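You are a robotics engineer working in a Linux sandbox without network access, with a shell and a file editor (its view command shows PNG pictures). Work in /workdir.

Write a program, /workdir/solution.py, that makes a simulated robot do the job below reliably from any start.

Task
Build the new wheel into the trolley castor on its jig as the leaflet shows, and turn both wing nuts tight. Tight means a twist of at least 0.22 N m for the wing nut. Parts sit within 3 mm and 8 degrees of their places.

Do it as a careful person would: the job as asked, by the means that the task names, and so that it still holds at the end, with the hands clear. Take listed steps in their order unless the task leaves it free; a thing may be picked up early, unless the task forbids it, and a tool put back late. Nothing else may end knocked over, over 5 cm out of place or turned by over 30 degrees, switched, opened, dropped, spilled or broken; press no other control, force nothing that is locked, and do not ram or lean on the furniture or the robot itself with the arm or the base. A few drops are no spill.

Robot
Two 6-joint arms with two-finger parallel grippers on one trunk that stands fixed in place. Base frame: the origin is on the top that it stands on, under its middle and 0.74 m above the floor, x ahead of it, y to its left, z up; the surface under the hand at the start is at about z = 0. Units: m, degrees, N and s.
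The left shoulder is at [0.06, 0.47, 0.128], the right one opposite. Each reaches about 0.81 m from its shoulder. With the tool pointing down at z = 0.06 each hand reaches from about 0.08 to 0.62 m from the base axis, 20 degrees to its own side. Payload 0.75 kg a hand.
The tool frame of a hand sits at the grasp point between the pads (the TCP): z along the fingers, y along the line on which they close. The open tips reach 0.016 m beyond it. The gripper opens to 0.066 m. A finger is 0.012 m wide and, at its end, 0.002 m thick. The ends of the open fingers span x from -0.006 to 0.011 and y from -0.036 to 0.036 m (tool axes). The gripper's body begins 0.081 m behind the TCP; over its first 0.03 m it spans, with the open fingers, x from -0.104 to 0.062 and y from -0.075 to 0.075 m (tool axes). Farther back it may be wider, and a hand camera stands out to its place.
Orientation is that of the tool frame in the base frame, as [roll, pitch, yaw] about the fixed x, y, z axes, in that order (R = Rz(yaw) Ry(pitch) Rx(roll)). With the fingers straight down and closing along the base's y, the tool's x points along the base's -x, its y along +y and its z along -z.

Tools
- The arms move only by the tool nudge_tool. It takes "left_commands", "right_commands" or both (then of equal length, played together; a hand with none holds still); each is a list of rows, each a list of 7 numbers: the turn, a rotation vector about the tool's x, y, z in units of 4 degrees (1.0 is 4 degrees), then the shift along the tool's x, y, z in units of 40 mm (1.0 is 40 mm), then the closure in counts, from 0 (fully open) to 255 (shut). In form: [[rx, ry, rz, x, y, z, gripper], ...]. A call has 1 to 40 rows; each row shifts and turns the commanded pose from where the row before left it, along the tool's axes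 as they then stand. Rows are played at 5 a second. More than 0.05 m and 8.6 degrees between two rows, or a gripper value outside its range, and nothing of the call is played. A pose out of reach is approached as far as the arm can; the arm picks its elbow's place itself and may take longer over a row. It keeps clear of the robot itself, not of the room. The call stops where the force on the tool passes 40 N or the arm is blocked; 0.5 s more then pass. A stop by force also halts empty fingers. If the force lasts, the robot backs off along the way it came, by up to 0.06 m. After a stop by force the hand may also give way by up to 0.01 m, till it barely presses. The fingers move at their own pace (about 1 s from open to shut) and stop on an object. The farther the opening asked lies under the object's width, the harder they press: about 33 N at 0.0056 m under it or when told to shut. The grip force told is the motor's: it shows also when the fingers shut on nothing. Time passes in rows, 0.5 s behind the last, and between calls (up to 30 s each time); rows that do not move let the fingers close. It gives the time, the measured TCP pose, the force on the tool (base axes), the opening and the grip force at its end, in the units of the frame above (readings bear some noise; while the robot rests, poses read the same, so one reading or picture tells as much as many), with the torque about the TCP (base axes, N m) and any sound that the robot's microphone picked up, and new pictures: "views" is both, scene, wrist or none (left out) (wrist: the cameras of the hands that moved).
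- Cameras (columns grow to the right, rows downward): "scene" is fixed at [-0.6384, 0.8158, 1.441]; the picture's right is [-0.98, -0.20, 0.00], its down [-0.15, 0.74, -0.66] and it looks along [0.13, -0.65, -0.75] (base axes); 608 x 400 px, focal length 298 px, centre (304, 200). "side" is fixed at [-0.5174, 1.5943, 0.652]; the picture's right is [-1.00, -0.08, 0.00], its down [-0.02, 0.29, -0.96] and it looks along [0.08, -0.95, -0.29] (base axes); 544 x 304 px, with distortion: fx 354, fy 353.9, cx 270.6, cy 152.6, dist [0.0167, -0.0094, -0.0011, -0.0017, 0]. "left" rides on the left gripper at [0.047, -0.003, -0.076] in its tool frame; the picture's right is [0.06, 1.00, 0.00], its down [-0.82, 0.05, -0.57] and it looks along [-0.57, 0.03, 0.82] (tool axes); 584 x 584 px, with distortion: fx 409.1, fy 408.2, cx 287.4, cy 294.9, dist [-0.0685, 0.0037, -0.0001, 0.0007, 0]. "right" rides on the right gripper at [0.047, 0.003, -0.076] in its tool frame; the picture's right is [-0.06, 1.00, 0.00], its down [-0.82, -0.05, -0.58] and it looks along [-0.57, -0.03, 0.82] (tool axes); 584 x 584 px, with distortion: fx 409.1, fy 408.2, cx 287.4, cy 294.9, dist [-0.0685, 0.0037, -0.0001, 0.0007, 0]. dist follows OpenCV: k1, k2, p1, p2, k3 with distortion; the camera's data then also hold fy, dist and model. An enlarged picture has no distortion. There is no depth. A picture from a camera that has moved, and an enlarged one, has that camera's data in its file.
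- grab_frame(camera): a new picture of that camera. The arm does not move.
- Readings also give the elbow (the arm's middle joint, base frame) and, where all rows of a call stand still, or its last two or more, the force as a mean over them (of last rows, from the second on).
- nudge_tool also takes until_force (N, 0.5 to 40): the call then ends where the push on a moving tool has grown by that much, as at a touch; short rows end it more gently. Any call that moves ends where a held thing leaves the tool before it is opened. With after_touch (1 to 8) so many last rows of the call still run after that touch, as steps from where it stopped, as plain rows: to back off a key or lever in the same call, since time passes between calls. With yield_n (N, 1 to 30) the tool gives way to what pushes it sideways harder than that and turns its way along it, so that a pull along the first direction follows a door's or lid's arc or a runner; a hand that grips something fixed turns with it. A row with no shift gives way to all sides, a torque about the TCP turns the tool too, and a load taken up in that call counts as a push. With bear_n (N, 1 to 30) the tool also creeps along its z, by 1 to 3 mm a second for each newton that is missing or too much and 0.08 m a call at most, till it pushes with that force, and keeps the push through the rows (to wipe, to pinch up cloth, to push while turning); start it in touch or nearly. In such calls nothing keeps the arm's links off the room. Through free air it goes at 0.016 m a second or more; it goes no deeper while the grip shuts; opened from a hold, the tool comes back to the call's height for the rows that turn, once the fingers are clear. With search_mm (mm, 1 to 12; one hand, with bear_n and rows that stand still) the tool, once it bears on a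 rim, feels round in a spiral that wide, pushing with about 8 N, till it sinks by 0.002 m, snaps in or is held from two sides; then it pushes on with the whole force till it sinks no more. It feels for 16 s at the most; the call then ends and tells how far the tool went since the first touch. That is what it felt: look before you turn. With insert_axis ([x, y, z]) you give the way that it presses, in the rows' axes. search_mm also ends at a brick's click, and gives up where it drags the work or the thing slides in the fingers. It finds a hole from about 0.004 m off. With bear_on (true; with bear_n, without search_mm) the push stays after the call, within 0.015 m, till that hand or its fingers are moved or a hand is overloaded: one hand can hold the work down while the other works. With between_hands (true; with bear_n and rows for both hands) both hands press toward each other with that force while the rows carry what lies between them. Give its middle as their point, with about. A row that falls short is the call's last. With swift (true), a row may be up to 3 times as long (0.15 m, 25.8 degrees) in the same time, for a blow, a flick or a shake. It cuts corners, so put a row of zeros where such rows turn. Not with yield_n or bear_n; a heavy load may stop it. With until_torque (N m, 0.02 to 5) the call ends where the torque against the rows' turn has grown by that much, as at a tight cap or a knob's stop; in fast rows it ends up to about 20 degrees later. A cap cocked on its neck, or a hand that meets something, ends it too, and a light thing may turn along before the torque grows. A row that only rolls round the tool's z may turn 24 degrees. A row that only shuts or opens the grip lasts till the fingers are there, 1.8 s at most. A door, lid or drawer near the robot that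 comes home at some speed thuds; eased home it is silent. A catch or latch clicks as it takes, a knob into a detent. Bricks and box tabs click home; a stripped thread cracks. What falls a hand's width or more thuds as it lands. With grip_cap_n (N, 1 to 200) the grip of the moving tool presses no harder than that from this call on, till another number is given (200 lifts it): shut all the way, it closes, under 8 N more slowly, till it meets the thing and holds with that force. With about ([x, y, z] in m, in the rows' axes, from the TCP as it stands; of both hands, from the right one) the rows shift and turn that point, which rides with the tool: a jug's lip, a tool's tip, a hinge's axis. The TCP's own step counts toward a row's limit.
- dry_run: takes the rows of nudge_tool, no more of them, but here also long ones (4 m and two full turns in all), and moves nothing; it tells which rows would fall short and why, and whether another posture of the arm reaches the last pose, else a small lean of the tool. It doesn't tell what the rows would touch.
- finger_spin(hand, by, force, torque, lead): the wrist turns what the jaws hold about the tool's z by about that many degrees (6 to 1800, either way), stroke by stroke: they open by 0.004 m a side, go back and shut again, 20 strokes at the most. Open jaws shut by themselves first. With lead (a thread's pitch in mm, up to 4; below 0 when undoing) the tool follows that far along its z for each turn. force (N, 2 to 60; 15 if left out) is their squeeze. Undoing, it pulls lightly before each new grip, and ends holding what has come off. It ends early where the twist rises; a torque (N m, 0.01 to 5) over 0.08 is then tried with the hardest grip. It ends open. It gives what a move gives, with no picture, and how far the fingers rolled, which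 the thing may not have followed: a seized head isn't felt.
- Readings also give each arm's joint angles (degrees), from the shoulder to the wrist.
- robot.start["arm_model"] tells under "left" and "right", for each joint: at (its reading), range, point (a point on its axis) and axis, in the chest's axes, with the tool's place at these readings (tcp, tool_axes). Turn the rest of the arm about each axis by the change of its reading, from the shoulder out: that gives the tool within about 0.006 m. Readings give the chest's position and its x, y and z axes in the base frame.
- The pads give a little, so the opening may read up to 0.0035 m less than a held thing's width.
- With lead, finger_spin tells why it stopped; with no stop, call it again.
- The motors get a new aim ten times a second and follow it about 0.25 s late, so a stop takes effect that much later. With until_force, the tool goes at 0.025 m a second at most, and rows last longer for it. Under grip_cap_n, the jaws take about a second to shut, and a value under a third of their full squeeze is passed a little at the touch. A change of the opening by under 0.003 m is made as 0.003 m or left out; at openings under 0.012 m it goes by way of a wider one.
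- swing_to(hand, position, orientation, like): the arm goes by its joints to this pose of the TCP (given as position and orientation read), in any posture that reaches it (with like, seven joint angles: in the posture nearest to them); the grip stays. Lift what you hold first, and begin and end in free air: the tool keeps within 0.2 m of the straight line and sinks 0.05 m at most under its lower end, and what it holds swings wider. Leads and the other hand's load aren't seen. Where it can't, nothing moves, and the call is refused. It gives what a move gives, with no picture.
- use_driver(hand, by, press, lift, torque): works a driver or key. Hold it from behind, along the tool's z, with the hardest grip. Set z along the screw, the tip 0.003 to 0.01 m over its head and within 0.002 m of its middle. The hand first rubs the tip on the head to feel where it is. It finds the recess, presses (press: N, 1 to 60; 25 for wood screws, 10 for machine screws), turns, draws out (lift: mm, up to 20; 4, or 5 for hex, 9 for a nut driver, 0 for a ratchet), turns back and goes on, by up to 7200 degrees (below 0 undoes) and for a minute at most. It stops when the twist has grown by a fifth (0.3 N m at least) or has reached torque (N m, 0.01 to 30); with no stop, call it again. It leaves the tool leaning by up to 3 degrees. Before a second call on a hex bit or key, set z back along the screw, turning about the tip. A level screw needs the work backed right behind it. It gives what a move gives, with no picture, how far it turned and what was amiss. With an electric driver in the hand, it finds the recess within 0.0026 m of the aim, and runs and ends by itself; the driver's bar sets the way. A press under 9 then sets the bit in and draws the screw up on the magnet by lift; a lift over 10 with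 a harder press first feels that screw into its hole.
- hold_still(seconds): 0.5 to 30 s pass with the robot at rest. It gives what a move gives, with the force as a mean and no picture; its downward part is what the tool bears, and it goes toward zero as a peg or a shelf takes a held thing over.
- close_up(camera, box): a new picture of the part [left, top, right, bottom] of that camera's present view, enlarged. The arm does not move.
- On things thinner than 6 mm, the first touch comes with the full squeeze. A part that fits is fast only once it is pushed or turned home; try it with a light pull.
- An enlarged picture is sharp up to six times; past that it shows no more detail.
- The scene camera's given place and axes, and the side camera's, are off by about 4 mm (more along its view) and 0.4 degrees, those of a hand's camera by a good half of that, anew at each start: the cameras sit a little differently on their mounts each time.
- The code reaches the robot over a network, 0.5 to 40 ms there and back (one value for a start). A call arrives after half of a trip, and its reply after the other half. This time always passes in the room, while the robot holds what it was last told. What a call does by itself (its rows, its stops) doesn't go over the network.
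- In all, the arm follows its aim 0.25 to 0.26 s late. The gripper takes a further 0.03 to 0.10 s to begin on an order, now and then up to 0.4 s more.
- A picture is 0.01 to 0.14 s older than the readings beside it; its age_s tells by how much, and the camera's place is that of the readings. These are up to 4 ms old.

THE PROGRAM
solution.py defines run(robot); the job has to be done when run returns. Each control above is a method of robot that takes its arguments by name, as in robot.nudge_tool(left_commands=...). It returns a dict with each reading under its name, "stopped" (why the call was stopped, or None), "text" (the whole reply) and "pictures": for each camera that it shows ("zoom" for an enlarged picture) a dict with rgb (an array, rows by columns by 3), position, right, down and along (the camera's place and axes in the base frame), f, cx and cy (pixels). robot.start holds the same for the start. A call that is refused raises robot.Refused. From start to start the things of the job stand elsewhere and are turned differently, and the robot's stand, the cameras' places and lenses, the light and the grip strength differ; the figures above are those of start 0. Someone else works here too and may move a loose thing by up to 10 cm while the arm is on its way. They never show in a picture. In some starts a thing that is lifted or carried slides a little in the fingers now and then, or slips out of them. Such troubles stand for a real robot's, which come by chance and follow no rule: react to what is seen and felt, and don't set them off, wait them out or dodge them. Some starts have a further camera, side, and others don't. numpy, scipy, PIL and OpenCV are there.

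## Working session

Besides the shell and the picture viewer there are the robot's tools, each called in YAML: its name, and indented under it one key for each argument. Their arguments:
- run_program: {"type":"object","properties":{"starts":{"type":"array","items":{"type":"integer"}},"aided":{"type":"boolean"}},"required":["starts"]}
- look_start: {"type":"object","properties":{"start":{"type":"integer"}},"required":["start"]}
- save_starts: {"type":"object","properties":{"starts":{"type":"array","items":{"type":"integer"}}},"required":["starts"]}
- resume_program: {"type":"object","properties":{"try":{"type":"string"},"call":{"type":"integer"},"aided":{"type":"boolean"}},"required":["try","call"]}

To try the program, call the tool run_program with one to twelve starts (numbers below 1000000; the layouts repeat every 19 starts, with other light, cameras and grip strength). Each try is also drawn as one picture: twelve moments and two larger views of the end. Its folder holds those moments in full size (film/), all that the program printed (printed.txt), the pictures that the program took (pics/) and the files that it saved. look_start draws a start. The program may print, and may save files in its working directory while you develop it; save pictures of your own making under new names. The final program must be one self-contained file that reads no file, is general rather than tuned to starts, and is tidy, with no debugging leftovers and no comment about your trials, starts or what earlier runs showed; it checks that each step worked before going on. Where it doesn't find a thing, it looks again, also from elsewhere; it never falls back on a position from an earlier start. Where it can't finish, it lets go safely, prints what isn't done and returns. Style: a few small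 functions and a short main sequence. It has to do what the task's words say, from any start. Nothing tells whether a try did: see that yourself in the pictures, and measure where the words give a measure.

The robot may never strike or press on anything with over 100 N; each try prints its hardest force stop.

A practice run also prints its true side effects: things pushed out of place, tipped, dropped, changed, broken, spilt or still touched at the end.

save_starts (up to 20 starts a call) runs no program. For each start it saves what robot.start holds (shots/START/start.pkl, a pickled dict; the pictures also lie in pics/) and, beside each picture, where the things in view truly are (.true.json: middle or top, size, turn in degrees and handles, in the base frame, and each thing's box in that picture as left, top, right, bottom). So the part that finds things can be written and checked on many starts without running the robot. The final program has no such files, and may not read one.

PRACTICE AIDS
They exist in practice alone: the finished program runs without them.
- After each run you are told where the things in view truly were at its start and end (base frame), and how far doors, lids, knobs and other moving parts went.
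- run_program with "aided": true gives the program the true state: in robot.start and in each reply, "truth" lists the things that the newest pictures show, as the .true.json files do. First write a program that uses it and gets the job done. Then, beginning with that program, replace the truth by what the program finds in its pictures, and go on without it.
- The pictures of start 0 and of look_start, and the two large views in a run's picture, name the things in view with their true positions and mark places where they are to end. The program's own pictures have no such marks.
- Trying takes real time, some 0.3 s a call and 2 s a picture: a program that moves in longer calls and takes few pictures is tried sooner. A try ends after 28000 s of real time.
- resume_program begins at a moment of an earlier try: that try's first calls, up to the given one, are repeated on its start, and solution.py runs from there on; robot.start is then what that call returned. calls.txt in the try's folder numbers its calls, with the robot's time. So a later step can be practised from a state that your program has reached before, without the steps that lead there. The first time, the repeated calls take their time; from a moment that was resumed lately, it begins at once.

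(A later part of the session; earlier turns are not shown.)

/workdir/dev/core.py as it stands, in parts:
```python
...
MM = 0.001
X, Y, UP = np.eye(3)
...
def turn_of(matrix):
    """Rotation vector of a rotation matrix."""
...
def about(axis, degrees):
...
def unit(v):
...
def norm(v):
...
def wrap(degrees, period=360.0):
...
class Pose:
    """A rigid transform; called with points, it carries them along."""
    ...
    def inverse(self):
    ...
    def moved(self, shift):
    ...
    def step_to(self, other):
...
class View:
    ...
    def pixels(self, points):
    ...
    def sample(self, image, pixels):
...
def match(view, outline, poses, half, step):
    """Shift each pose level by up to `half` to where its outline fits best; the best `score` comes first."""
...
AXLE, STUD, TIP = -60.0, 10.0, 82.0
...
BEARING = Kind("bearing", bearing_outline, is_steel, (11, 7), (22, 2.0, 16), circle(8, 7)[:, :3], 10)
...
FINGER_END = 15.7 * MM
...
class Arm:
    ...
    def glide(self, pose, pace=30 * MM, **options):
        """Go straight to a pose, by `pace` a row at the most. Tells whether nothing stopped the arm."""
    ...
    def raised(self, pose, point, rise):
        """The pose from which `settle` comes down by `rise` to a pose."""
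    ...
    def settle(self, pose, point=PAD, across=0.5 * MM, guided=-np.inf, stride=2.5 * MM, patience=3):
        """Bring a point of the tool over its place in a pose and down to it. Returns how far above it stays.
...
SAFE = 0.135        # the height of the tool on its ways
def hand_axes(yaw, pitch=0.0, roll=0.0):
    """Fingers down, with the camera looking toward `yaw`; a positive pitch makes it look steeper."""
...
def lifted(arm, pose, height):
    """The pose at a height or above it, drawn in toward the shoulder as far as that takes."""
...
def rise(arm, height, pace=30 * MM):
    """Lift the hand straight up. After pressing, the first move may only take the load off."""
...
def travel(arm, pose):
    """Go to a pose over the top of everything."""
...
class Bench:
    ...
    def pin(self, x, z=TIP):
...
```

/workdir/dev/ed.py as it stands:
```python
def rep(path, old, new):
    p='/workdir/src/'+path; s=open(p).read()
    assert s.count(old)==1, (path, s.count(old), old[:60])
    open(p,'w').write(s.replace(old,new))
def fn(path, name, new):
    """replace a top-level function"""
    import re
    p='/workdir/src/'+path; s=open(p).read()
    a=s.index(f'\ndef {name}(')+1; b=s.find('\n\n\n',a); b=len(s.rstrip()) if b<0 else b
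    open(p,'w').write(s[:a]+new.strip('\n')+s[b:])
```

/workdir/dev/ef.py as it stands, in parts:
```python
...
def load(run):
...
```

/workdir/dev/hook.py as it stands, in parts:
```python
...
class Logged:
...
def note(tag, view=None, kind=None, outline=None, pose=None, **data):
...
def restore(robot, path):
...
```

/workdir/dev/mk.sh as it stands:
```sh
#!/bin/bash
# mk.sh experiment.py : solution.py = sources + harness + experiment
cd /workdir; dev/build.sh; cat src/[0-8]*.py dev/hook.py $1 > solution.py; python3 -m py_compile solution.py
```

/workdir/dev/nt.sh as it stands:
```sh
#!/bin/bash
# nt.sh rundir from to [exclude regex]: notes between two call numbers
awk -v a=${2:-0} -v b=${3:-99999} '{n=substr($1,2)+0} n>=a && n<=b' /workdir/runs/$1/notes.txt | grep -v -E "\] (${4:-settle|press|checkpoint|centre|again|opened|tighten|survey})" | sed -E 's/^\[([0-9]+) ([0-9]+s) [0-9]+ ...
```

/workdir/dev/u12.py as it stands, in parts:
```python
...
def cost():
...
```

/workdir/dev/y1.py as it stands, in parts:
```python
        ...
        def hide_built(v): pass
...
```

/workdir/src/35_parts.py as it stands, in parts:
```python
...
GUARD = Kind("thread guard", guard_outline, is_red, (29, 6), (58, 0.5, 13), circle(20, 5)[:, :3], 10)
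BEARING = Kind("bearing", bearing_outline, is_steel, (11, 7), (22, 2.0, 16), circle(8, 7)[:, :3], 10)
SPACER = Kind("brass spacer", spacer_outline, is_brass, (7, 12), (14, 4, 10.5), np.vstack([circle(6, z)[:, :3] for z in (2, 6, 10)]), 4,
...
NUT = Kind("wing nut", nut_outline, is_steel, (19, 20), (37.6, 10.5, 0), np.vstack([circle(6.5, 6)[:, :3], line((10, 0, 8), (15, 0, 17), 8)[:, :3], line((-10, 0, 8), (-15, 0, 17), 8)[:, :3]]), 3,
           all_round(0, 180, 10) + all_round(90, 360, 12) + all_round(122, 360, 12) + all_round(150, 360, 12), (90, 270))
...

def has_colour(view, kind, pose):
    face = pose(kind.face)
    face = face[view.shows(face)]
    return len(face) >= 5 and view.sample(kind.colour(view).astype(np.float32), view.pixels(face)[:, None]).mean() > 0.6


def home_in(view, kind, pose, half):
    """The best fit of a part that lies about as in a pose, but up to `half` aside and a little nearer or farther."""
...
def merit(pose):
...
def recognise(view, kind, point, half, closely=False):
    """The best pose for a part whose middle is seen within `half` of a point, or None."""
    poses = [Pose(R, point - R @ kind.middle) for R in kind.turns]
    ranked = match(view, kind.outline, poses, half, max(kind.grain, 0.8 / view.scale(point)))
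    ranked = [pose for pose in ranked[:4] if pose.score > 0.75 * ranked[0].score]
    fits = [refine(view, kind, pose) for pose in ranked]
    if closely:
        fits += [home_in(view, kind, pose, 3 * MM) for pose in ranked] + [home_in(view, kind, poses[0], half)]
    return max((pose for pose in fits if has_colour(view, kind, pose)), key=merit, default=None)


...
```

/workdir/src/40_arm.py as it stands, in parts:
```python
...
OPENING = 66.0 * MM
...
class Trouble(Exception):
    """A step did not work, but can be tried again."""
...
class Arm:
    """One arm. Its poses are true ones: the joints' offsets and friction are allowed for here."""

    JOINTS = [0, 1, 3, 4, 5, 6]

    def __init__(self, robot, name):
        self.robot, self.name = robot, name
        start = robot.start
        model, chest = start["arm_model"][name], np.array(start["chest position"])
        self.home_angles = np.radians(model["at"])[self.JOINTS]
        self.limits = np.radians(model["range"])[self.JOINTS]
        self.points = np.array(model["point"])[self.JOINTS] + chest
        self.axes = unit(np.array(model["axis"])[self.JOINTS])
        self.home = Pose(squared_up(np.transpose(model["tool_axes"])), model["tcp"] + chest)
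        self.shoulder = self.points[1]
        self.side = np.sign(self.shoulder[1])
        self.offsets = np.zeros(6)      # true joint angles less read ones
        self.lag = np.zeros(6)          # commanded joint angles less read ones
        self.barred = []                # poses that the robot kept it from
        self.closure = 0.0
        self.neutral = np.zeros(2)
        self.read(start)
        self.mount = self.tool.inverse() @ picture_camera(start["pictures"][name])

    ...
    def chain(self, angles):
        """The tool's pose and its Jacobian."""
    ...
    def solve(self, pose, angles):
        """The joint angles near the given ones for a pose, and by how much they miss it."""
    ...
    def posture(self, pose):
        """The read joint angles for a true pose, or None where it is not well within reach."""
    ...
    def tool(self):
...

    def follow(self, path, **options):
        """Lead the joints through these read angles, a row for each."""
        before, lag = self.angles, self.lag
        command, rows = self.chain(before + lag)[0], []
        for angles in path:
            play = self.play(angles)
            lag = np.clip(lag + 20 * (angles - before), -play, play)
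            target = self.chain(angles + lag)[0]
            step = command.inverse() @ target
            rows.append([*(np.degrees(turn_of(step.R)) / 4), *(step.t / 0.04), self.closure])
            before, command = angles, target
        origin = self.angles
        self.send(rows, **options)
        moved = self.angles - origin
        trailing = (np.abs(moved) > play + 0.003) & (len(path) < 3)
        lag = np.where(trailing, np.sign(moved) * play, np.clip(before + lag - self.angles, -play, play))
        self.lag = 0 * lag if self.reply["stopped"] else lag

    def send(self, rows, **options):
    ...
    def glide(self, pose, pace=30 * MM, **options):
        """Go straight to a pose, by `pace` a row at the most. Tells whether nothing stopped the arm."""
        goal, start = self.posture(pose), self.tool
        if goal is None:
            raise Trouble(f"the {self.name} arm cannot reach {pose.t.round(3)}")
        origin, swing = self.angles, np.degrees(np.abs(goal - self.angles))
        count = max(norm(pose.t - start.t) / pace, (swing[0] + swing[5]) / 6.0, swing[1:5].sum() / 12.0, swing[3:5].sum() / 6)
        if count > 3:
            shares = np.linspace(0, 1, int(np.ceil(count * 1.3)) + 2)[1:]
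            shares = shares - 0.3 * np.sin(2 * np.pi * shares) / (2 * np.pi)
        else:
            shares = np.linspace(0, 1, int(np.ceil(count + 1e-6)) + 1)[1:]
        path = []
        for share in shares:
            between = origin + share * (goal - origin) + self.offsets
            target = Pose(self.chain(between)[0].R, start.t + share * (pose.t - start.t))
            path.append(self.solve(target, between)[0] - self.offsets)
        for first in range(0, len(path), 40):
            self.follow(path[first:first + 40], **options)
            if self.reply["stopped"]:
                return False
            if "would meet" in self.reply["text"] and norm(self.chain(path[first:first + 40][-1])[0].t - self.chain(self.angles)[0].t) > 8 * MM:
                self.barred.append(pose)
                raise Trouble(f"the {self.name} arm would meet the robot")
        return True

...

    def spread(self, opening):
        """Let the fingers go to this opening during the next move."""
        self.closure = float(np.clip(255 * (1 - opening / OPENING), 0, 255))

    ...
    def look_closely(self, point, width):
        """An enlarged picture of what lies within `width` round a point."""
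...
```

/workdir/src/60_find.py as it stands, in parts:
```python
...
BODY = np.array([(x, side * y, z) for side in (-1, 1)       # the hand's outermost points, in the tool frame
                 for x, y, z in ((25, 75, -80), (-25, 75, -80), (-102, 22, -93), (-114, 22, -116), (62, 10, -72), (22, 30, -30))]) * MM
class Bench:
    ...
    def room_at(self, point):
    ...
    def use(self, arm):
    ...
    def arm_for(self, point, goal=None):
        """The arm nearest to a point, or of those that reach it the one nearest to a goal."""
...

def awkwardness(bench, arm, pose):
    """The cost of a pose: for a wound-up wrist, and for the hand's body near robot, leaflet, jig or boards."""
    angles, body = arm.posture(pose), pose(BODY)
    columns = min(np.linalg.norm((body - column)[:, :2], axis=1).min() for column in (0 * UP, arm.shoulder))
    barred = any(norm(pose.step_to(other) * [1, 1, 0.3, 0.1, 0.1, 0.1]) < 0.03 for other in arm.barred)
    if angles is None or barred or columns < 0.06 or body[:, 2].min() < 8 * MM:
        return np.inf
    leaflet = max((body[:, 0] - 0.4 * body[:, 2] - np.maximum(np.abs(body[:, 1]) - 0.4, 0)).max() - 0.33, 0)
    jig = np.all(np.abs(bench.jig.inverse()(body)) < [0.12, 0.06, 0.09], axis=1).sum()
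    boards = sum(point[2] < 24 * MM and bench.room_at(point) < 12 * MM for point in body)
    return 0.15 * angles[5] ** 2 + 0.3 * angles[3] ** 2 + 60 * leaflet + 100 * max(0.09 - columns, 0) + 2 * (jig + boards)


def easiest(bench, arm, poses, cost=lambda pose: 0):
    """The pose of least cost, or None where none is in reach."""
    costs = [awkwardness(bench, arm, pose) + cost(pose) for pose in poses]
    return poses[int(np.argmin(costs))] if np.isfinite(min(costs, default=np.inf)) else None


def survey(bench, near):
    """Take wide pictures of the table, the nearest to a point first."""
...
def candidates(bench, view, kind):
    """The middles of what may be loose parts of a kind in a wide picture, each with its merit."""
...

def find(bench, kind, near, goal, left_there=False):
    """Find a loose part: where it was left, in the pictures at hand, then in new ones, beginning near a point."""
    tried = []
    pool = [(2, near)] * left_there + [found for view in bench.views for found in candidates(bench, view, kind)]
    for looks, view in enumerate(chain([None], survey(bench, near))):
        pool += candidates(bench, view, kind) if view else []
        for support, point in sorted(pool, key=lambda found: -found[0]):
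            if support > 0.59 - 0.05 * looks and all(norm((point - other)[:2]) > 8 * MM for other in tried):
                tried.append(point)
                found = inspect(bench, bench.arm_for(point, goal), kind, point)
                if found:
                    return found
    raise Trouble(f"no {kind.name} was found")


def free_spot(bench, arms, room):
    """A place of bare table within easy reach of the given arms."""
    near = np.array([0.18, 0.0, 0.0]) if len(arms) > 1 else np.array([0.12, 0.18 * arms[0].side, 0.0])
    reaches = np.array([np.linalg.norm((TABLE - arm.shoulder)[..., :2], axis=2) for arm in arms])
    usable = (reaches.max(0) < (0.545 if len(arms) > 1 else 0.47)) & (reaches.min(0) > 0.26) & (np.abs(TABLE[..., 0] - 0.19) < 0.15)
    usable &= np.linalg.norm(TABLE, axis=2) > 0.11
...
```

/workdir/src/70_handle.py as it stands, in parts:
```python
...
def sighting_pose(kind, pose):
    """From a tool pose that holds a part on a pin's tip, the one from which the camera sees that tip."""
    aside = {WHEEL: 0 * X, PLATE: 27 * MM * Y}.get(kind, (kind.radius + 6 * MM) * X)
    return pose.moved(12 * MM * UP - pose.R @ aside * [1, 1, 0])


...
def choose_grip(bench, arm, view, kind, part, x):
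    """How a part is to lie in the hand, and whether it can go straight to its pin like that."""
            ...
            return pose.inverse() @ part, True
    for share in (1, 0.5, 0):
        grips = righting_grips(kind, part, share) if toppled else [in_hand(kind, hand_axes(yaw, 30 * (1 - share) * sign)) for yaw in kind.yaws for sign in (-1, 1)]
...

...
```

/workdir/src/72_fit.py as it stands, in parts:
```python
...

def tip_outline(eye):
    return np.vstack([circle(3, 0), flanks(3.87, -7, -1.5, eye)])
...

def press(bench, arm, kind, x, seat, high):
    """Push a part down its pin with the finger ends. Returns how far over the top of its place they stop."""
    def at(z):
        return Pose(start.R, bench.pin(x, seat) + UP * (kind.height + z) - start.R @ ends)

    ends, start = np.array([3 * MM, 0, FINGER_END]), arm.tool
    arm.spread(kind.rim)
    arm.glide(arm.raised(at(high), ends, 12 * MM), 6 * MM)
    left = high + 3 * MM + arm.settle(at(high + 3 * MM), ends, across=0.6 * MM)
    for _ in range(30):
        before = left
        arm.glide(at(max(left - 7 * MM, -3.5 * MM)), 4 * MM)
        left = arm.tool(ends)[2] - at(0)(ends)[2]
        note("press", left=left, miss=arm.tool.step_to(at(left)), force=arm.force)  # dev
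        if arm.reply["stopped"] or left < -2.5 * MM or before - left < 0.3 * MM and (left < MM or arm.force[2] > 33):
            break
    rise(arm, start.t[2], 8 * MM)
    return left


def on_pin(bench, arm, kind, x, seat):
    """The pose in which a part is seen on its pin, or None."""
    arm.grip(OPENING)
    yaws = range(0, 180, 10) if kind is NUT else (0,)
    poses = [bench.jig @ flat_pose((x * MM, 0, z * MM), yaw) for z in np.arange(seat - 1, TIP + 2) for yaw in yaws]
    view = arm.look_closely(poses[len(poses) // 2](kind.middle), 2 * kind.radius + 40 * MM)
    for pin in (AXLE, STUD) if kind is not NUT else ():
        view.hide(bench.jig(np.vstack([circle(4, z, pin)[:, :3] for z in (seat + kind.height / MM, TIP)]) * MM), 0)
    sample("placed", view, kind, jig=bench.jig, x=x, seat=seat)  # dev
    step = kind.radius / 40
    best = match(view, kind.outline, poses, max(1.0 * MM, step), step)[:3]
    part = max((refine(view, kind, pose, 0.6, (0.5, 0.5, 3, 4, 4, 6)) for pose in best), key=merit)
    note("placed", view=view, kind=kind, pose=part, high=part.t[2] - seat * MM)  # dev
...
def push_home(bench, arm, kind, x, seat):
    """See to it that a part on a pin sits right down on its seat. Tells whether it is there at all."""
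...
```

```bash
cd /workdir && cat exp/e8.py; ls exp dev; cat dev/build.sh; cat dev/y3.py dev/y4.py dev/y2.py dev/y5.py; cat dev/dv.py
```

```text
def run(robot):
    bench = Bench(robot)
    arm = bench.arms[1]
    park(arm)
    rng = np.random.default_rng(0)
    out = []
    for i in range(700):
        r, h = rng.uniform(0.12, 0.24), rng.uniform(10, 110)
        p = arm.shoulder * [1, 1, 0] + r * about(UP, h)[:, 0] + UP * rng.choice([0.02, 0.05, 0.09])
        pose = Pose(hand_axes(rng.uniform(0, 360), rng.choice([0, 0, 0, 19, 38, -23, -47])), p)
        goal = arm.posture(pose)
        body = pose(BODY)
        d = np.linalg.norm((body - arm.shoulder)[:, :2], axis=1).min()
        if goal is None or d < 0.05 or d > 0.135:
            continue
        poses = [arm.chain(arm.angles + s * (goal - arm.angles))[0] for s in np.linspace(0, 1, 4)]
        steps = [a.inverse() @ b for a, b in zip(poses, poses[1:])]
        rows = [[float(v) for v in (*(np.degrees(turn_of(s.R)) / 4), *(s.t / 0.04), 0)] for s in steps]
        reply = robot.dry_run(right_commands=rows)
        if len(out) < 4:
            print(reply)
        out.append((pose.R, pose.t, goal, reply["text"]))
    _pickle.dump(out, open("dry.pkl", "wb"))
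    print(len(out))
dev:
build.sh
calib.pkl
core.py
ds.py
dv.py
ed.py
ef.py
hook.py
jigposes.pkl
kin.py
lib0.py
mk.sh
mkfull.sh
ns.sh
nt.sh
resume.sh
rp.py
sheet.py
t1.py
t10.py
t11.py
t12.py
t2.py
t3.py
t4.py
t5.py
t6.py
t7.py
t8.py
t9.py
tq.py
tr.py
tx.py
u1.py
u10.py
u11.py
u12.py
u13.py
u14.py
u15.py
u16.py
u2.py
u3.py
u4.py
u5.py
u6.py
u7.py
u8.py
u9.py
w1.py
w2.py
w3.py
x1.py
y1.py
y2.py
y3.py
y4.py
y5.py

exp:
e1.py
e2.py
e3.py
e4.py
e5.py
e6.py
e7.py
e8.py
#!/bin/bash
cd /workdir; cat src/[0-8]*.py | grep -v '  # dev$' > dev/core.py
from y2 import *
run,h,a,b_=sys.argv[1],sys.argv[2],int(sys.argv[3]),int(sys.argv[4])
b,calls=bench_at(run,a); arm=[x for x in b.arms if x.name==h][0]
for n in range(a,b_+1):
    e=calls[n-1]
    if 'left_position' not in e[2]: continue
    arm.read(e[2]); T,J=arm.chain(arm.angles); tau=J.T@np.r_[arm.force,arm.torque]
    if abs(arm.force[2])>6: print(n,'z%.1f'%(arm.tool(FINGER_END*UP)[2]*1e3),'F',arm.force,'tau',tau.round(2),'q',np.degrees(arm.angles).round(2)[1:5])
"""y4.py RUN HAND A B: hand relative to the nearest true nut"""
from y2 import *
run,h,a,b_=sys.argv[1],sys.argv[2],int(sys.argv[3]),int(sys.argv[4])
b,calls=bench_at(run,a); arm=[x for x in b.arms if x.name==h][0]
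word=sys.argv[5] if len(sys.argv)>5 else 'nut'
for n in range(a,b_+1):
    e=calls[n-1]
    if 'left_position' not in e[2]: continue
    arm.read(e[2]); p=arm.tool(FINGER_END*UP)
    ts=sorted([t for t in e[2].get('truth') or [] if word in t['name']],key=lambda t:norm(t['centre']-p))
    s=''
    if ts: t=ts[0]; s=f"{word}{(np.array(t['centre'])*1e3).astype(int).tolist()} rel{wrap(t['yaw']-arm.tool.yaw,180):.0f} t{t['tilt']}"
    print(n,len(e[1][1].get(h+'_commands',[])),(p*1e3).round(1).tolist(),'lean%.0f w%.0f o%.0f'%(180-arm.tool.tilt,arm.wrist,arm.opening*1e3),'F',arm.force.round().astype(int).tolist(),'%.2f'%arm.torque[2],s,'MEET' if 'would meet' in e[2]['text'] else '', 'STOP' if e[2]['stopped'] else '')
"""offline: state of a run at a call -> bench"""
from rp import *
def bench_at(run,call):
    ev=events(run); calls=[e for e in ev if e[0]=='call']
    ck=max(int(os.path.basename(p)[6:-4]) for p in glob.glob(rundir(run)+'/state_*.pkl') if int(os.path.basename(p)[6:-4])<=call)
    st=pickle.load(open(rundir(run)+f'/state_{ck}.pkl','rb'))
    class R: start=full(st['start'])
    b=Bench(R); b.jig=Pose(*st['jig']); b.built=[(KINDS[n],Pose(R_,t)) for n,R_,t in st['built']]
    now=[e[2] for e in calls[:call] if 'left_position' in e[2]][-1]
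    for arm,a in zip(b.arms,st['arms']):
        arm.offsets,arm.lag,arm.closure,arm.neutral,arm.mount=a['offsets'],a['lag'],a['closure'],a['neutral'],Pose(*a['mount']); arm.read(now)
    R.grab_frame=staticmethod(lambda camera: full(calls[call-1][2]))
    return b,calls
if __name__=='__main__':
    b,calls=bench_at('23:6',900)
    for n,e in enumerate(calls):
        if n>895 and e[1][0]=='grab_frame' and n<1100:
            b,_=bench_at('23:6',n+1); arm=[a for a in b.arms if a.name==e[1][1]['camera']][0]
            p=sight_jig(arm,b.jig,b.built); print(n+1,arm.name,arm.tool.t.round(2),p and ((p.t*1e3).round(1),round(p.yaw,1),round(p.support,2),p.seen),round(b.jig.yaw,1))
    for run,call in (('23:9',600),('23:10',730)):
        b,_=bench_at(run,call); done=0
        for s in samples(run):
            if s['tag']=='inspect' and s['kind']=='wing nut' and done<2:
                v=unpack(s['view']); part=recognise(v,NUT,s['point'],18*MM,closely=True)
                print(run,s['note'],part and (round(merit(part),2),round(part.tilt)),end=' ')
                if part and merit(part)>0.62 and part.tilt>45:
                    done+=1; held,ready=choose_grip(b,b.arms[1],v,NUT,part,STUD); pose=part@held.inverse()
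                    print('lean',180-pose.tilt,'inhand',180-held.tilt,np.degrees(b.arms[1].posture(pose)).round(),end='')
                print()
from rp import *
import core
from multiprocessing import Pool
cv2.setNumThreads(1)
def share(view,kind,pose):
    face=pose(kind.face); face=face[view.shows(face)]
    return view.sample(kind.colour(view).astype(np.float32),view.pixels(face)[:,None]).mean() if len(face) else 0
def one(run):
    core.has_colour=lambda *a:True; out=[]
    for s in samples(run):
        if s['tag']=='inspect' and s['kind'] in sys.argv[1].split(','):
            v=unpack(s['view']); k=KINDS[s['kind']]; part=recognise(v,k,s['point'],18*MM,closely=True)
            if merit(part)<0.8: part=max(part,recognise(v,k,part(k.middle),8*MM,closely=True),key=merit)
            out.append((k.name[:6],int(100*merit(part)),int(100*share(v,k,part)),round(part.tilt)))
    return run,out
if __name__=='__main__':
    for r,o in Pool(2).map(one,sys.argv[2:]): print(r,' '.join(f'{k[:2]}{m}/c{c}/t{t}' for k,m,c,t in o))
import sys,pickle; sys.path.insert(0,'/workdir/dev')
from core import *
from sheet import sheet
np.set_printoptions(suppress=True,linewidth=200)
def cam_of(p): return Pose(squared_up(np.stack([p['right'],p['down'],p['along']],1)),p['position'])
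def tool_of(r,h): return Pose(Rotation.from_euler('xyz',r[h+'_orientation'],degrees=True).as_matrix(),r[h+'_position'])
def show(view,outline=None,pose=None,im=None,col=(0,255,0),gam=1.0,s=1):
    if im is None:
        im=(255*(np.clip(view.rgb[...,::-1],0,255)/255)**gam).astype(np.uint8).copy()
        im[(cv2.morphologyEx(view.free,cv2.MORPH_GRADIENT,np.ones((2,2)))>0)]=(255,0,255)
        if s!=1: im=cv2.resize(im,None,fx=s,fy=s,interpolation=cv2.INTER_CUBIC)
    if outline is not None and pose is not None:
        e=outline(pose.inverse()(view.camera.t)/MM)*MM
        for q in view.pixels(pose(e[:,:3])):
            if np.all(np.abs(q)<3000): cv2.circle(im,tuple(int(round(((x+0.5)*s-0.5)*16)) for x in q),14,col,-1,cv2.LINE_AA,4)
    return im

import glob,os
def rundir(run):
    run=str(run)
    if os.path.isdir(run): return run
    if ':' in run:
        a,b=run.split(':'); return glob.glob(f'/workdir/runs/{int(a):03d}_start{b}')[0]
    return glob.glob(f'/workdir/runs/{run}')[0]
def events(run):
    f=open(rundir(run)+'/log.pkl','rb'); out=[]
    while True:
        try: out.append(pickle.load(f))
        except EOFError: break
    return out
def pic(p):
    p=dict(p); p['rgb']=cv2.imdecode(p['png'],cv2.IMREAD_COLOR); return p
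def full(r):
    r=dict(r)
    if r.get('pictures'): r['pictures']={k:pic(p) for k,p in r['pictures'].items()}
    return r
def bgr(p): return np.ascontiguousarray(p['rgb'][...,::-1])

class Replay:
    """Plays the logged replies back in their order."""
    class Refused(Exception): pass
    def __init__(s,run,upto=None):
        s.ev=events(run); s.start=full(s.ev[0][2]); s.calls=[e for e in s.ev if e[0] in('call','refused')]; s.i=0
    def __getattr__(s,name):
        def call(**kw):
            if s.i>=len(s.calls): raise EOFError('log ended')
            e=s.calls[s.i]; s.i+=1
            if e[1][0]!=name: raise EOFError(f'call {s.i}: log has {e[1][0]}, program asks {name}')
            if e[0]=='refused': raise s.Refused(e[2])
            return full(e[2])
        return call
def marks(ev,tag): return [e[2] for e in ev if e[0]=='mark' and e[1]==tag]
def all_truth(ev):
    seen={}
    for e in ev:
        if e[0] in('start','call'):
            for t in e[2].get('truth') or []: seen[(t['name'],tuple(t['centre']))]=t
    return list(seen.values())
def locate(v,c,rings,z,half=25,step=0.25):
    g=plan_grid(np.array(c)+z*MM*UP,half*MM+max(rings)*MM,step*MM); im=v.sample(v.tone,v.pixels(g))
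    gx=cv2.Sobel(im,cv2.CV_32F,0,1,ksize=5)/64; gy=cv2.Sobel(im,cv2.CV_32F,1,0,ksize=5)/64
    a=(gx*gx-gy*gy).sum(2); b=(2*gx*gy).sum(2); n=(gx*gx+gy*gy).sum(2)+0.02**2
    k=plan_grid(np.zeros(3),max(rings)+2,step); r=np.hypot(k[...,0],k[...,1]); th=np.arctan2(k[...,1],k[...,0])
    w=sum(np.exp(-(r-q)**2/0.3)/q for q in rings)
    s=cv2.filter2D(a/n,-1,(w*np.cos(2*th)).astype('f'),borderType=0)+cv2.filter2D(b/n,-1,(w*np.sin(2*th)).astype('f'),borderType=0)
    return flat_pose(g[np.unravel_index(s.argmax(),s.shape)]-z*MM*UP)
def samples(run):
    path=rundir(run)+'/samples.pkl'; out=[]
    if not os.path.exists(path): return out
    f=open(path,'rb')
    while True:
        try: out.append(dict(pickle.load(f),run=os.path.basename(rundir(run))))
        except EOFError: return out
```

```bash
cd /workdir && dev/nt.sh 024_start29 94 200 'settle' | cut -c1-200 | head -70
```

```text
94 placed guard n009 high=-0.92 at=[307.6,-84.4,23.1] tilt=1.2 sup=0.79/89
94 ===== bearing 
94 checkpoint step=1
99 inspect bearing n010 at=[295.5,189.3,15.6] tilt=3.8 sup=1.00/80
99 grip arm=left ready=False lean=0.0
99 spot at=[132.0,32.0,0.0] room=63.93
103 free bearing n011 at=[297.5,187.3,16.7] tilt=3.8 sup=1.00/80
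103 again shift=[1.96,-1.92,1.16,0.0,0.0,0.17] support=1.0
109 gripped opening=20.7 force=33.1
120 opened force=[-1.1,0.9,9.5] z=16.7
127 inspect bearing n012 at=[138.7,22.1,-1.8] tilt=0.4 sup=1.00/80
127 grip arm=right ready=True lean=0.0
132 free bearing n013 at=[139.1,21.6,-1.2] tilt=0.0 sup=1.00/80
132 again shift=[0.39,-0.54,0.52,0.0,0.0,-0.0] support=1.0
138 gripped opening=20.1 force=32.9
143 free bearing n014 at=[322.8,-73.2,96.7] tilt=0.3 sup=1.00/68
143 held shift=[0.2,0.16,2.82,-0.0,0.0,-0.03] support=1.0
143 tip n015 shift=[-0.24,-0.03,0.0] at=[307.7,-84.7,82.0] tilt=0.0 sup=0.86/32
158 opened force=[-0.4,1.0,0.0] z=98.94
161 placed bearing n016 high=49.56 at=[308.2,-83.6,79.6] tilt=1.0 sup=1.00/68
167 press left=48.64 miss=[0.64,0.7,-0.0,-0.06,0.07,-0.05] force=[0.7,-0.1,8.8]
168 press left=47.55 miss=[0.55,0.8,-0.01,-0.12,0.16,-0.07] force=[-4.7,-6.3,19.9]
169 press left=45.62 miss=[0.36,0.71,-0.0,-0.15,0.02,0.03] force=[-6.1,-10.4,24.2]
170 press left=38.7 miss=[0.4,0.6,0.0,0.12,-0.05,-0.0] force=[-6.2,-12.2,22.7]
171 press left=34.78 miss=[0.42,0.59,0.01,0.25,-0.09,-0.02] force=[-8.2,-13.8,34.6]
172 STOPPED why=stopped in row 2 (right hand): the force on the tool passed its limit at 51 N (the readings are from after the stop); t
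172 press left=34.8 miss=[0.43,0.58,0.0,0.06,0.02,-0.03] force=[-0.6,-0.6,0.8]
175 placed bearing n017 high=34.41 at=[308.0,-83.8,64.4] tilt=1.3 sup=1.00/59
183 press left=34.9 miss=[0.24,-0.6,-0.01,-0.26,0.17,-0.11] force=[-0.8,-3.1,13.9]
184 press left=34.92 miss=[0.35,-0.61,-0.02,-0.46,0.29,-0.02] force=[-2.1,-3.0,21.0]
185 press left=34.91 miss=[0.35,-0.6,-0.02,-0.54,0.23,-0.02] force=[-6.0,-8.3,28.7]
186 press left=34.91 miss=[0.25,-0.6,-0.02,-0.54,0.23,-0.02] force=[-6.7,-11.5,36.6]
191 placed bearing n018 high=34.13 at=[308.5,-83.9,64.1] tilt=1.3 sup=1.00/59
197 press left=34.65 miss=[0.4,1.02,-0.01,-0.09,0.28,-0.22] force=[-1.8,-2.8,12.2]
198 press left=34.55 miss=[0.4,1.02,-0.01,-0.09,0.28,-0.12] force=[-4.9,-7.5,24.4]
199 press left=34.64 miss=[0.3,1.15,-0.01,-0.34,0.12,-0.02] force=[-9.9,-16.5,28.7]
200 STOPPED why=stopped in row 2 (right hand): the force on the tool passed its limit at 47 N (the readings are from after the stop); t
200 press left=34.62 miss=[0.3,1.07,-0.01,-0.37,-0.02,0.08] force=[0.8,-0.3,1.8]
```

```bash
cd /workdir && python3 - <<'E'
import pickle,glob,collections,re
d=pickle.load(open(glob.glob('runs/025*/dry.pkl')[0],'rb'))
c=collections.Counter(re.sub(r'\d+\.\d+','N',x[3]) for x in d)
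for k,v in c.most_common(8): print(v,k[:500])
E
head -c 900 runs/025*/printed.txt
```

```text
227 every row is in reach
50 right hand would fall short: row 3 (row 3: the arm would meet the robot's body; short by N m and N degrees; no clear posture reaches the last pose from here)
48 right hand would fall short: row 3 (row 3: the arm would meet the robot's body; short by N m and N degrees; no clear posture reaches the last pose from here; it does with the tool turned by [-N, N, N] degrees about the base axes)
25 right hand would fall short: row 3 (row 3: the arm would meet the robot's body; short by N m and N degrees; no clear posture reaches the last pose from here; it does with the tool turned by [-N, -N, N] degrees about the base axes)
22 right hand would fall short: row 2, 3 (row 2: the arm would meet the robot's body; short by N m and N degrees; no clear posture reaches the last pose from here)
16 right hand would fall short: row 3 (row 3: the arm would meet the robot's body; short by N m and N degrees; no clear posture reaches the last pose from here; it does with the tool turned by [-N, N, -N] degrees about the base axes)
6 right hand would fall short: row 3 (row 3: the arm would meet the robot's body; short by N m and N degrees; no clear posture reaches the last pose from here; it does with the tool turned by [-N, -N, -N] degrees about the base axes)
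4 right hand would fall short: row 3 (row 3: the arm would meet the robot's body; short by N m and N degrees; no clear posture reaches the last pose from here; it does with the tool turned by [N, N, N] degrees about the base axes)
{'stopped': None, 'text': "right hand would fall short: row 3 (row 3: the arm would meet the robot's body; short by 0.069 m and 44.0 degrees; no clear posture reaches the last pose from here; it does with the tool turned by [-15.0, 2.0, 0.0] degrees about the base axes)", 'right hand would fall short': "row 3 (row 3: the arm would meet the robot's body; short by 0.069 m and 44.0 degrees; no clear posture reaches the last pose from here; it does with the tool turned by [-15.0, 2.0, 0.0] degrees about the base axes)", 'truth': [{'name': 'castor fork', 'centre': [0.273, 0.055, 0.041], 'size': [0.22, 0.1, 0.082], 'yaw': 137.0, 'tilt': 0, 'foot_top_z': [0.0, 0.082]}, {'name': 'thread guard', 'centre': [0.235, 0.331, 0.019], 'size': [0.058, 0.058, 0.006], 'yaw': 88.0, 'tilt': 0, 'foot_top_z': [0.016, 0.022]}, {'name': 'thread guard', 'centre': [0.233, 0.241, 0.019], 'size': [0.058, 0.058, 0.00
```

```bash
cd /workdir && cp -r src /tmp/src_ctx5 && cat > /tmp/p1.py <<'E'
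import sys; sys.path.insert(0,'/workdir/dev')
from ed import *
# ---- arm
rep('40_arm.py','''    JOINTS = [0, 1, 3, 4, 5, 6]
''','''    JOINTS = [0, 1, 3, 4, 5, 6]
    SOFTNESS = np.radians(1) / np.array([5.4, 5.4, 2.3, 1.2, 1.2, 0.16])    # a joint's give per N m
''')
rep('40_arm.py','''        self.barred = []                # poses that the robot kept it from
''','')
rep('40_arm.py','''                self.barred.append(pose)
''','')
rep('40_arm.py','''        before, lag = self.angles, self.lag
        command, rows = self.chain(before + lag)[0], []
        for angles in path:
            play = self.play(angles)
            lag = np.clip(lag + 20 * (angles - before), -play, play)
            target = self.chain(angles + lag)[0]
            step = command.inverse() @ target
            rows.append([*(np.degrees(turn_of(step.R)) / 4), *(step.t / 0.04), self.closure])
            before, command = angles, target
        origin = self.angles
        self.send(rows, **options)
''','''        origin, before, lag = self.angles, self.angles, self.lag
        commands = [before + lag]
        for angles in path:
            play = self.play(angles)
            lag = np.clip(lag + 20 * (angles - before), -play, play)
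            commands.append(angles + lag)
            before = angles
        self.send(self.rows(commands), **options)
''')
rep('40_arm.py','''    def follow(self, path, **options):''','''    def rows(self, path):
        """The rows that lead from the first of these joint angles through the others."""
        poses = [self.chain(angles)[0] for angles in path]
        steps = [a.inverse() @ b for a, b in zip(poses, poses[1:])]
        return [np.r_[np.degrees(turn_of(step.R)) / 4, step.t / 0.04, self.closure].tolist() for step in steps]

    def follow(self, path, **options):''')
rep('40_arm.py','''    def spread(self, opening):''','''    def bear(self, pose, force):
        """Aim at a pose, with each joint's command leading by as much as it takes to bear a force there."""
        give = self.SOFTNESS[:, None] * self.chain(self.angles)[1][:3].T
        goal = self.solve(pose, self.angles + self.offsets)[0] - self.offsets
        self.send(self.rows(np.linspace(self.angles - give @ self.force, goal - give @ force, 4)))
        self.lag = np.zeros(6)

    def spread(self, opening):''')
# ---- find
fn('60_find.py','awkwardness','''
def elbow_room(arm, pose):
    """How far the hand's body stays from the axes of the trunk and of its own shoulder."""
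    return min(np.linalg.norm((pose(BODY) - column)[:, :2], axis=1).min() for column in (0 * UP, arm.shoulder))


def clears_robot(arm, pose):
    """Whether the robot lets the arm come down to a pose, with a little to spare."""
    if elbow_room(arm, pose) > 0.15:
        return True
    column = min((0 * UP, arm.shoulder), key=lambda column: norm(column - pose.t))
    pose = pose.moved(6 * MM * unit((column - pose.t) * [1, 1, 0]))
    start, above, there = (arm.posture(step) for step in (lifted(arm, arm.tool, SAFE), lifted(arm, pose, SAFE), pose))
    if above is None or there is None:
        return False
    rows = arm.rows([arm.angles, *np.linspace(arm.angles if start is None else start, above, 5), there])
    return "meet" not in arm.robot.dry_run(**{f"{arm.name}_commands": rows})["text"]


def awkwardness(bench, arm, pose):
    """The cost of a pose: for a wound-up wrist, and for the hand's body near robot, leaflet, jig or boards."""
    angles, body, room = arm.posture(pose), pose(BODY), elbow_room(arm, pose)
    if angles is None or room < 0.05 or body[:, 2].min() < 8 * MM:
        return np.inf
    leaflet = max((body[:, 0] - 0.4 * body[:, 2] - np.maximum(np.abs(body[:, 1]) - 0.4, 0)).max() - 0.33, 0)
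    jig = np.all(np.abs(bench.jig.inverse()(body)) < [0.12, 0.06, 0.09], axis=1).sum()
    boards = sum(point[2] < 24 * MM and bench.room_at(point) < 12 * MM for point in body)
    return 0.15 * angles[5] ** 2 + 0.3 * angles[3] ** 2 + 60 * leaflet + 60 * max(0.1 - room, 0) + 2 * (jig + boards)
''')
fn('60_find.py','easiest','''
def easiest(bench, arm, poses, cost=lambda pose: 0):
    """The pose of least cost, or None where none is in reach."""
    costs = [awkwardness(bench, arm, pose) + cost(pose) for pose in poses]
    return next((poses[i] for i in np.argsort(costs) if np.isfinite(costs[i]) and clears_robot(arm, poses[i])), None)
''')
fn('60_find.py','inspect','''
def inspect(bench, arm, kind, point, aside):
    """Look closely at where a part's middle may be, with the hand turned about `aside` from its present way.

    Returns the arm, its picture and the part's pose, or None.
    """
    bench.use(arm)
    height = kind.height / 2 + 48 * MM + 0.7 * kind.radius
    pose = easiest(bench, arm, [Pose(hand_axes(yaw), point + UP * height) for yaw in range(0, 360, 30)],
                   lambda pose: abs(abs(wrap(pose.yaw - arm.tool.yaw)) - aside) / 100)
    if pose is None:
        return None
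    arm.spread(OPENING)
    travel(arm, pose)
    view = arm.look_closely(point, 2 * kind.radius + 55 * MM)
    hide_built(view, bench.jig, bench.built)
    sample("inspect", view, kind, point=point)  # dev
    part = recognise(view, kind, point, 18 * MM, closely=True)
    if part and merit(part) < 0.8:
        part = max(part, recognise(view, kind, part(kind.middle), 8 * MM, closely=True) or part, key=merit)
        part = polish(view, kind, part)
    note("inspect", view=view, kind=kind, pose=part)  # dev
    return (arm, view, part) if part and merit(part) > 0.62 else None
''')
fn('60_find.py','find','''
def find(bench, kind, near, goal, left_there=False):
    """Find a loose part: where it was left, in the pictures at hand, then in new ones, beginning near a point.

    What a new picture shows at a place that was inspected in vain gets a second look, from another side.
    """
    tried = []
    pool = [(2, near)] * 2 * left_there + [found for view in bench.views for found in candidates(bench, view, kind)]
    for looks, view in enumerate(chain([None], survey(bench, near))):
        pool = sorted(pool + (candidates(bench, view, kind) if view else []), key=lambda found: found[0])
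        while pool and pool[-1][0] > 0.59 - 0.05 * looks:
            support, point = pool.pop()
            before = sum(norm((point - other)[:2]) < 8 * MM for other in tried)
            if before < (2 if support > 0.55 else 1):
                tried.append(point)
                found = inspect(bench, bench.arm_for(point, goal), kind, point, 75 * before)
                if found:
                    return found
    raise Trouble(f"no {kind.name} was found")
''')
rep('35_parts.py','''    return len(face) >= 5 and view.sample(kind.colour(view).astype(np.float32), view.pixels(face)[:, None]).mean() > 0.6
''','''    if len(face) < 5:
        return False
    return view.sample(kind.colour(view).astype(np.float32), view.pixels(face)[:, None]).mean() > share
''')
rep('35_parts.py','def has_colour(view, kind, pose):','def has_colour(view, kind, pose, share=0.6):')
rep('35_parts.py','''    return max((pose for pose in fits if has_colour(view, kind, pose)), key=merit, default=None)
''','''    share = 0.25 if kind is NUT else 0.6
    return max((pose for pose in fits if has_colour(view, kind, pose, share)), key=merit, default=None)


def polish(view, kind, part):
    """Try a fit turned a little each way, and keep the best."""
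    for degrees in (14, 7):
        turns = [about(axis, degrees) @ part.R for axis in (X, -X, Y, -Y, UP, -UP)]
        poses = [Pose(R, part(kind.middle) - R @ kind.middle) for R in turns]
        part = max([part] + [home_in(view, kind, pose, 3 * MM) for pose in poses], key=merit)
    return part
''')
rep('35_parts.py','(22, 2.0, 16)','(22, 2.0, 13)')
rep('70_handle.py','PLATE: 27 * MM * Y','PLATE: 33 * MM * Y')
rep('70_handle.py','for share in (1, 0.5, 0):','for share in (1, 0.5, 0, -0.5):')
E
python3 /tmp/p1.py; cat dev/y1.py dev/rp.py
```

```text
from ds import *
import core
from multiprocessing import Pool
cv2.setNumThreads(1)
def one(s):
    out,truth,jig,arms=dataset(run_of(s)); rows=[]
    class B:
        built=[]
        def hide_built(v): pass
    B.jig=jig
    for name,kind in KIND.items():
        if kind not in (NUT,WASHER,BEARING): continue
        ts=[np.array(t['centre']) for t in truth if name in t['name']]
        for i,(tag,v,d) in enumerate(out):
            if tag!='survey': continue
            for m,p in candidates(B,v,kind):
                dist=[norm((t-p)[:2]) for t in ts]; k=int(np.argmin(dist))
                rows.append((s,kind.name,i,m,k if dist[k]<0.014 else -1,p))
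        for k,t in enumerate(ts): rows.append((s,kind.name,-1,0,k,t))
    return rows
if __name__=='__main__':
    rows=sum(Pool(2).map(one,range(19)),[]); pickle.dump(rows,open('/tmp/y1.pkl','wb'))
    for kn in ('wing nut','washer','bearing'):
        print(kn)
        for s in range(19):
            r=[x for x in rows if x[0]==s and x[1]==kn]
            print(' ',s,[sorted([int(100*x[3]) for x in r if x[4]==k and x[2]>=0])[::-1] for k in sorted({x[4] for x in r if x[4]>=0})],'false',[(int(100*x[3]),int(x[5][0]*1e3),int(x[5][1]*1e3)) for x in sorted(r,key=lambda x:-x[3]) if x[4]<0][:4],sum(x[4]<0 for x in r))
"""Replay a run with its own solution.py and keep the inputs of the perception steps: cases(run)."""
from dv import *
import core, types
def pack(view): return dict(rgb=cv2.imencode('.png',np.clip(view.rgb,0,255).round().astype(np.uint8))[1],free=cv2.imencode('.png',view.free)[1],cam=(view.camera.R,view.camera.t),focal=view.focal,centre=view.centre,
    neutral=(float(np.mean(np.log(view.rgb[...,0]+6)-np.log(view.rgb[...,2]+6)-view.warmth)),float(np.mean(np.log(view.rgb[...,1]+6)-(np.log(view.rgb[...,0]+6)+np.log(view.rgb[...,2]+6))/2-view.green))))
def unpack(d):
    rgb=cv2.imdecode(d['rgb'],1); blur=cv2.GaussianBlur
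    cv2.GaussianBlur=lambda im,*a:im
    try: v=View(dict(rgb=rgb,f=d['focal'][0],fy=d['focal'][1],cx=d['centre'][0],cy=d['centre'][1]),Pose(*d['cam']),d['neutral'])
    finally: cv2.GaussianBlur=blur
    v.free=cv2.imdecode(d['free'],0); return v
KINDS={k.name:k for k in (GUARD,BEARING,SPACER,WHEEL,PLATE,WASHER,NUT)}
def cases(run):
    path=rundir(run)+'/cases.pkl'
    if os.path.exists(path): return pickle.load(open(path,'rb'))
    m=types.ModuleType('sol'); exec(open(rundir(run)+'/solution.py').read(),m.__dict__); out=[]
    m.note=lambda *a,**k:None; m.checkpoint=lambda *a,**k:None
    fu,rc=m.follow_up,m.recognise
    def follow_up(view,kind,pose,*a,**k):
        out.append(dict(tag='follow',view=pack(view),kind=kind.name,pose=(pose.R,pose.t),run=run)); return fu(view,kind,pose,*a,**k)
    def recognise(view,kind,point,half):
        if view.focal[0]>450: out.append(dict(tag='inspect',view=pack(view),kind=kind.name,point=point,run=run))
        return rc(view,kind,point,half)
    m.follow_up,m.recognise=follow_up,recognise
    import io,contextlib
    with contextlib.redirect_stdout(io.StringIO()):
        try: m.run(Replay(run))
        except EOFError as e: pass
    pickle.dump(out,open(path,'wb')); return out
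if __name__=='__main__':
    for r in sys.argv[1:]: print(r,[(c['tag'],c['kind'][:5]) for c in cases(r)])
```

```bash
cd /workdir && cat > /tmp/p2.py <<'E'
import sys; sys.path.insert(0,'/workdir/dev')
from ed import *
fn('72_fit.py','press','''
def press(bench, arm, kind, x, seat, high):
    """Push a part down its pin with the finger ends. Returns how far over the top of its place they stop.

    The push is kept straight, but where the part catches on the pin it is rocked to and fro.
    """
    def at(z):
        return Pose(start.R, bench.pin(x, seat) + UP * (kind.height + z) - start.R @ ends)

    ends, start = np.array([3 * MM, 0, FINGER_END]), arm.tool
    arm.spread(kind.rim)
    arm.glide(arm.raised(at(high), ends, 12 * MM), 6 * MM)
    left = high - 2 * MM + arm.settle(at(high - 2 * MM), ends, across=0.6 * MM, guided=at(high)(ends)[2], patience=2)
    stalls = 0
    for _ in range(60):
        load, before = arm.force[2], left
        rocking = (stalls > 0) * (8 + stalls / 2) * about(UP, 135 * stalls) @ X
        arm.bear(at(max(left - 4 * MM, -3.5 * MM)), min(load, PUSH) * UP + rocking if load > 12 else arm.force)
        left = arm.tool(ends)[2] - at(0)(ends)[2]
        stalled = before - left < 0.3 * MM
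        stalls = stalls + (load > PUSH) if stalled else 0
        note("press", left=left, miss=arm.tool.step_to(at(left)), force=arm.force)  # dev
        if arm.reply["stopped"] or left < -2.5 * MM or stalled and left < MM or stalls > 8:
            break
    arm.bear(arm.tool, 0 * UP)
    note("eased", miss=arm.tool.step_to(at(left)), force=arm.force)  # dev
    rise(arm, start.t[2], 8 * MM)
    note("risen", miss=arm.tool.step_to(at(left)), force=arm.force)  # dev
    return left
''')
rep('72_fit.py','''def tip_outline(eye):''','''PUSH = 30.0         # N as read: the hardest steady push on a part


def tip_outline(eye):''')
rep('72_fit.py','''    best = match(view, kind.outline, poses, max(1.0 * MM, step), step)[:3]
''','''    best = match(view, kind.outline, poses, max(1.0 * MM, step), step)[:3] + poses[1:2]
''')
E
python3 /tmp/p2.py; cat > exp/e9.py <<'E'


def run(robot):
    robot = Logged(robot)
    bench, extra = restore(robot, '/workdir/runs/024_start29/state_94.pkl')
    arm = bench.busy = bench.arms[1]
    arm.lag = np.zeros(6); arm.spread(arm.opening)
    bench.jig = bench.jig.moved(np.array([0.3077, -0.0847, 0.082]) - bench.pin(AXLE))
    try:
        rise(arm, 0.112, 8 * MM)
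        print(push_home(bench, arm, BEARING, AXLE, 30))
    except Exception:
        _tb.print_exc(file=__import__('sys').stdout)
E
dev/mk.sh exp/e9.py; sed -i 's/B.jig=jig/B.jig=jig; B.arms=list(arms.values()) if isinstance(arms,dict) else arms/; s/if kind not in (NUT,WASHER,BEARING)/if kind not in (NUT,)/; s/for kn in (.*):/for kn in ("wing nut",):/' dev/y1.py; cd dev; time python3 y1.py
```

```text
wing nut
  0 [[73], [82, 79, 54]] false [(53, 327, 221), (47, 241, -135), (47, 331, 215), (45, 224, 50)] 5
  1 [[88], [60]] false [(52, 332, 137), (48, 333, 144)] 2
  2 [[63], [69]] false [(53, 292, 202), (48, 208, -92), (48, 286, 193)] 3
  3 [[75], [74, 66]] false [(54, 333, 377), (53, 340, 378), (51, 332, 372), (45, 357, 242)] 4
  4 [[76, 62, 48], [83, 71, 71]] false [(64, 400, 367), (62, 313, 258), (56, 311, 263), (56, 312, 267)] 11
  5 [[73], [83, 81, 80]] false [(57, 275, 174), (54, 272, 184), (51, 267, 183), (47, 394, -579)] 5
  6 [[71], [75, 70, 63]] false [(65, 320, 258), (51, 316, 388), (48, 240, -158), (48, 325, 249)] 6
  7 [[76, 75, 71], [75]] false [(65, 351, 221), (49, 349, 355), (49, 248, -58), (47, 346, 222)] 4
  8 [[89, 78, 73], [82]] false [(59, 281, 239), (55, 277, 225), (54, 285, 230), (49, 364, 181)] 6
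  9 [[68], [64, 48]] false [(67, 285, 303), (52, 297, 162), (48, 293, 160), (47, 297, 169)] 5
  10 [[76], [81, 80, 65]] false [(58, 312, 186), (52, 251, -13), (49, 311, 178), (45, 302, 183)] 4
  11 [[50], [79, 54]] false [(57, 290, 234), (57, 358, 190), (52, 307, 368), (49, 302, 371)] 6
  12 [[78, 76, 76], [74]] false [(53, 356, 371), (50, 344, 237), (46, 347, 237)] 3
  13 [[82], [79, 68, 62]] false [(50, 305, 199), (49, 308, 194), (48, 308, 331), (45, 309, 197)] 4
  14 [[83, 80, 79], [74]] false [(66, 370, 185), (53, 359, 181), (52, 379, 322), (50, 359, 187)] 5
  15 [[67], [76, 58]] false [(62, 362, 197), (53, 360, 199), (52, 359, 197), (48, 363, 190)] 5
  16 [[67, 67, 66], [66]] false [(60, 336, 226), (54, 340, 218), (49, 331, 227), (48, 329, 356)] 5
  17 [[72], [78, 70, 56]] false [(50, 259, 209)] 1
  18 [[49], [69, 62]] false [(60, 346, 224), (50, 348, 226), (49, 323, 360), (45, 333, 362)] 4
real	1m23.265s
user	2m35.357s
sys	0m2.456s
```

resume_program:
  try: "024_start29"
  call: 172
  aided: true

```text
start 29: the program ran to its end; ended at 267 s after 27 calls; force stops 1, the hardest at 51 N; side effects: none; picture: runs/026_start29/film.png
truly, at the start (base frame, m): castor fork middle [0.237, -0.085, 0.041], turned -177.0 degrees; thread guard middle [0.198, 0.283, 0.019], turned 97.0 degrees; thread guard middle [0.208, 0.193, 0.019], turned 97.0 degrees; ball bearing middle [0.3, 0.184, 0.02], turned 97.0 degrees; new trolley wheel middle [0.315, -0.216, 0.027], turned 94.0 degrees; fork side plate middle [0.319, -0.336, 0.026], turned 4.0 degrees; castor leaflet middle [0.502, 0.032, 0.133], turned -86.0 degrees; wheel board middle [0.289, -0.273, 0.01], turned -86.0 degrees; hub parts board middle [0.248, 0.243, 0.01], turned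 -83.0 degrees
truly, at the end (base frame, m): castor fork middle [0.237, -0.085, 0.041], turned -177.0 degrees; thread guard middle [0.297, -0.081, 0.027], turned 103.0 degrees; thread guard middle [0.207, 0.194, 0.019], turned 96.0 degrees; ball bearing middle [0.297, -0.082, 0.034], turned -147.0 degrees; new trolley wheel middle [0.315, -0.216, 0.027], turned 94.0 degrees; fork side plate middle [0.319, -0.336, 0.026], turned 4.0 degrees; castor leaflet middle [0.502, 0.032, 0.133], turned -86.0 degrees; wheel board middle [0.289, -0.273, 0.01], turned -86.0 degrees; hub parts board middle [0.246, 0.243, 0.01], turned -84.0 degrees
True
```

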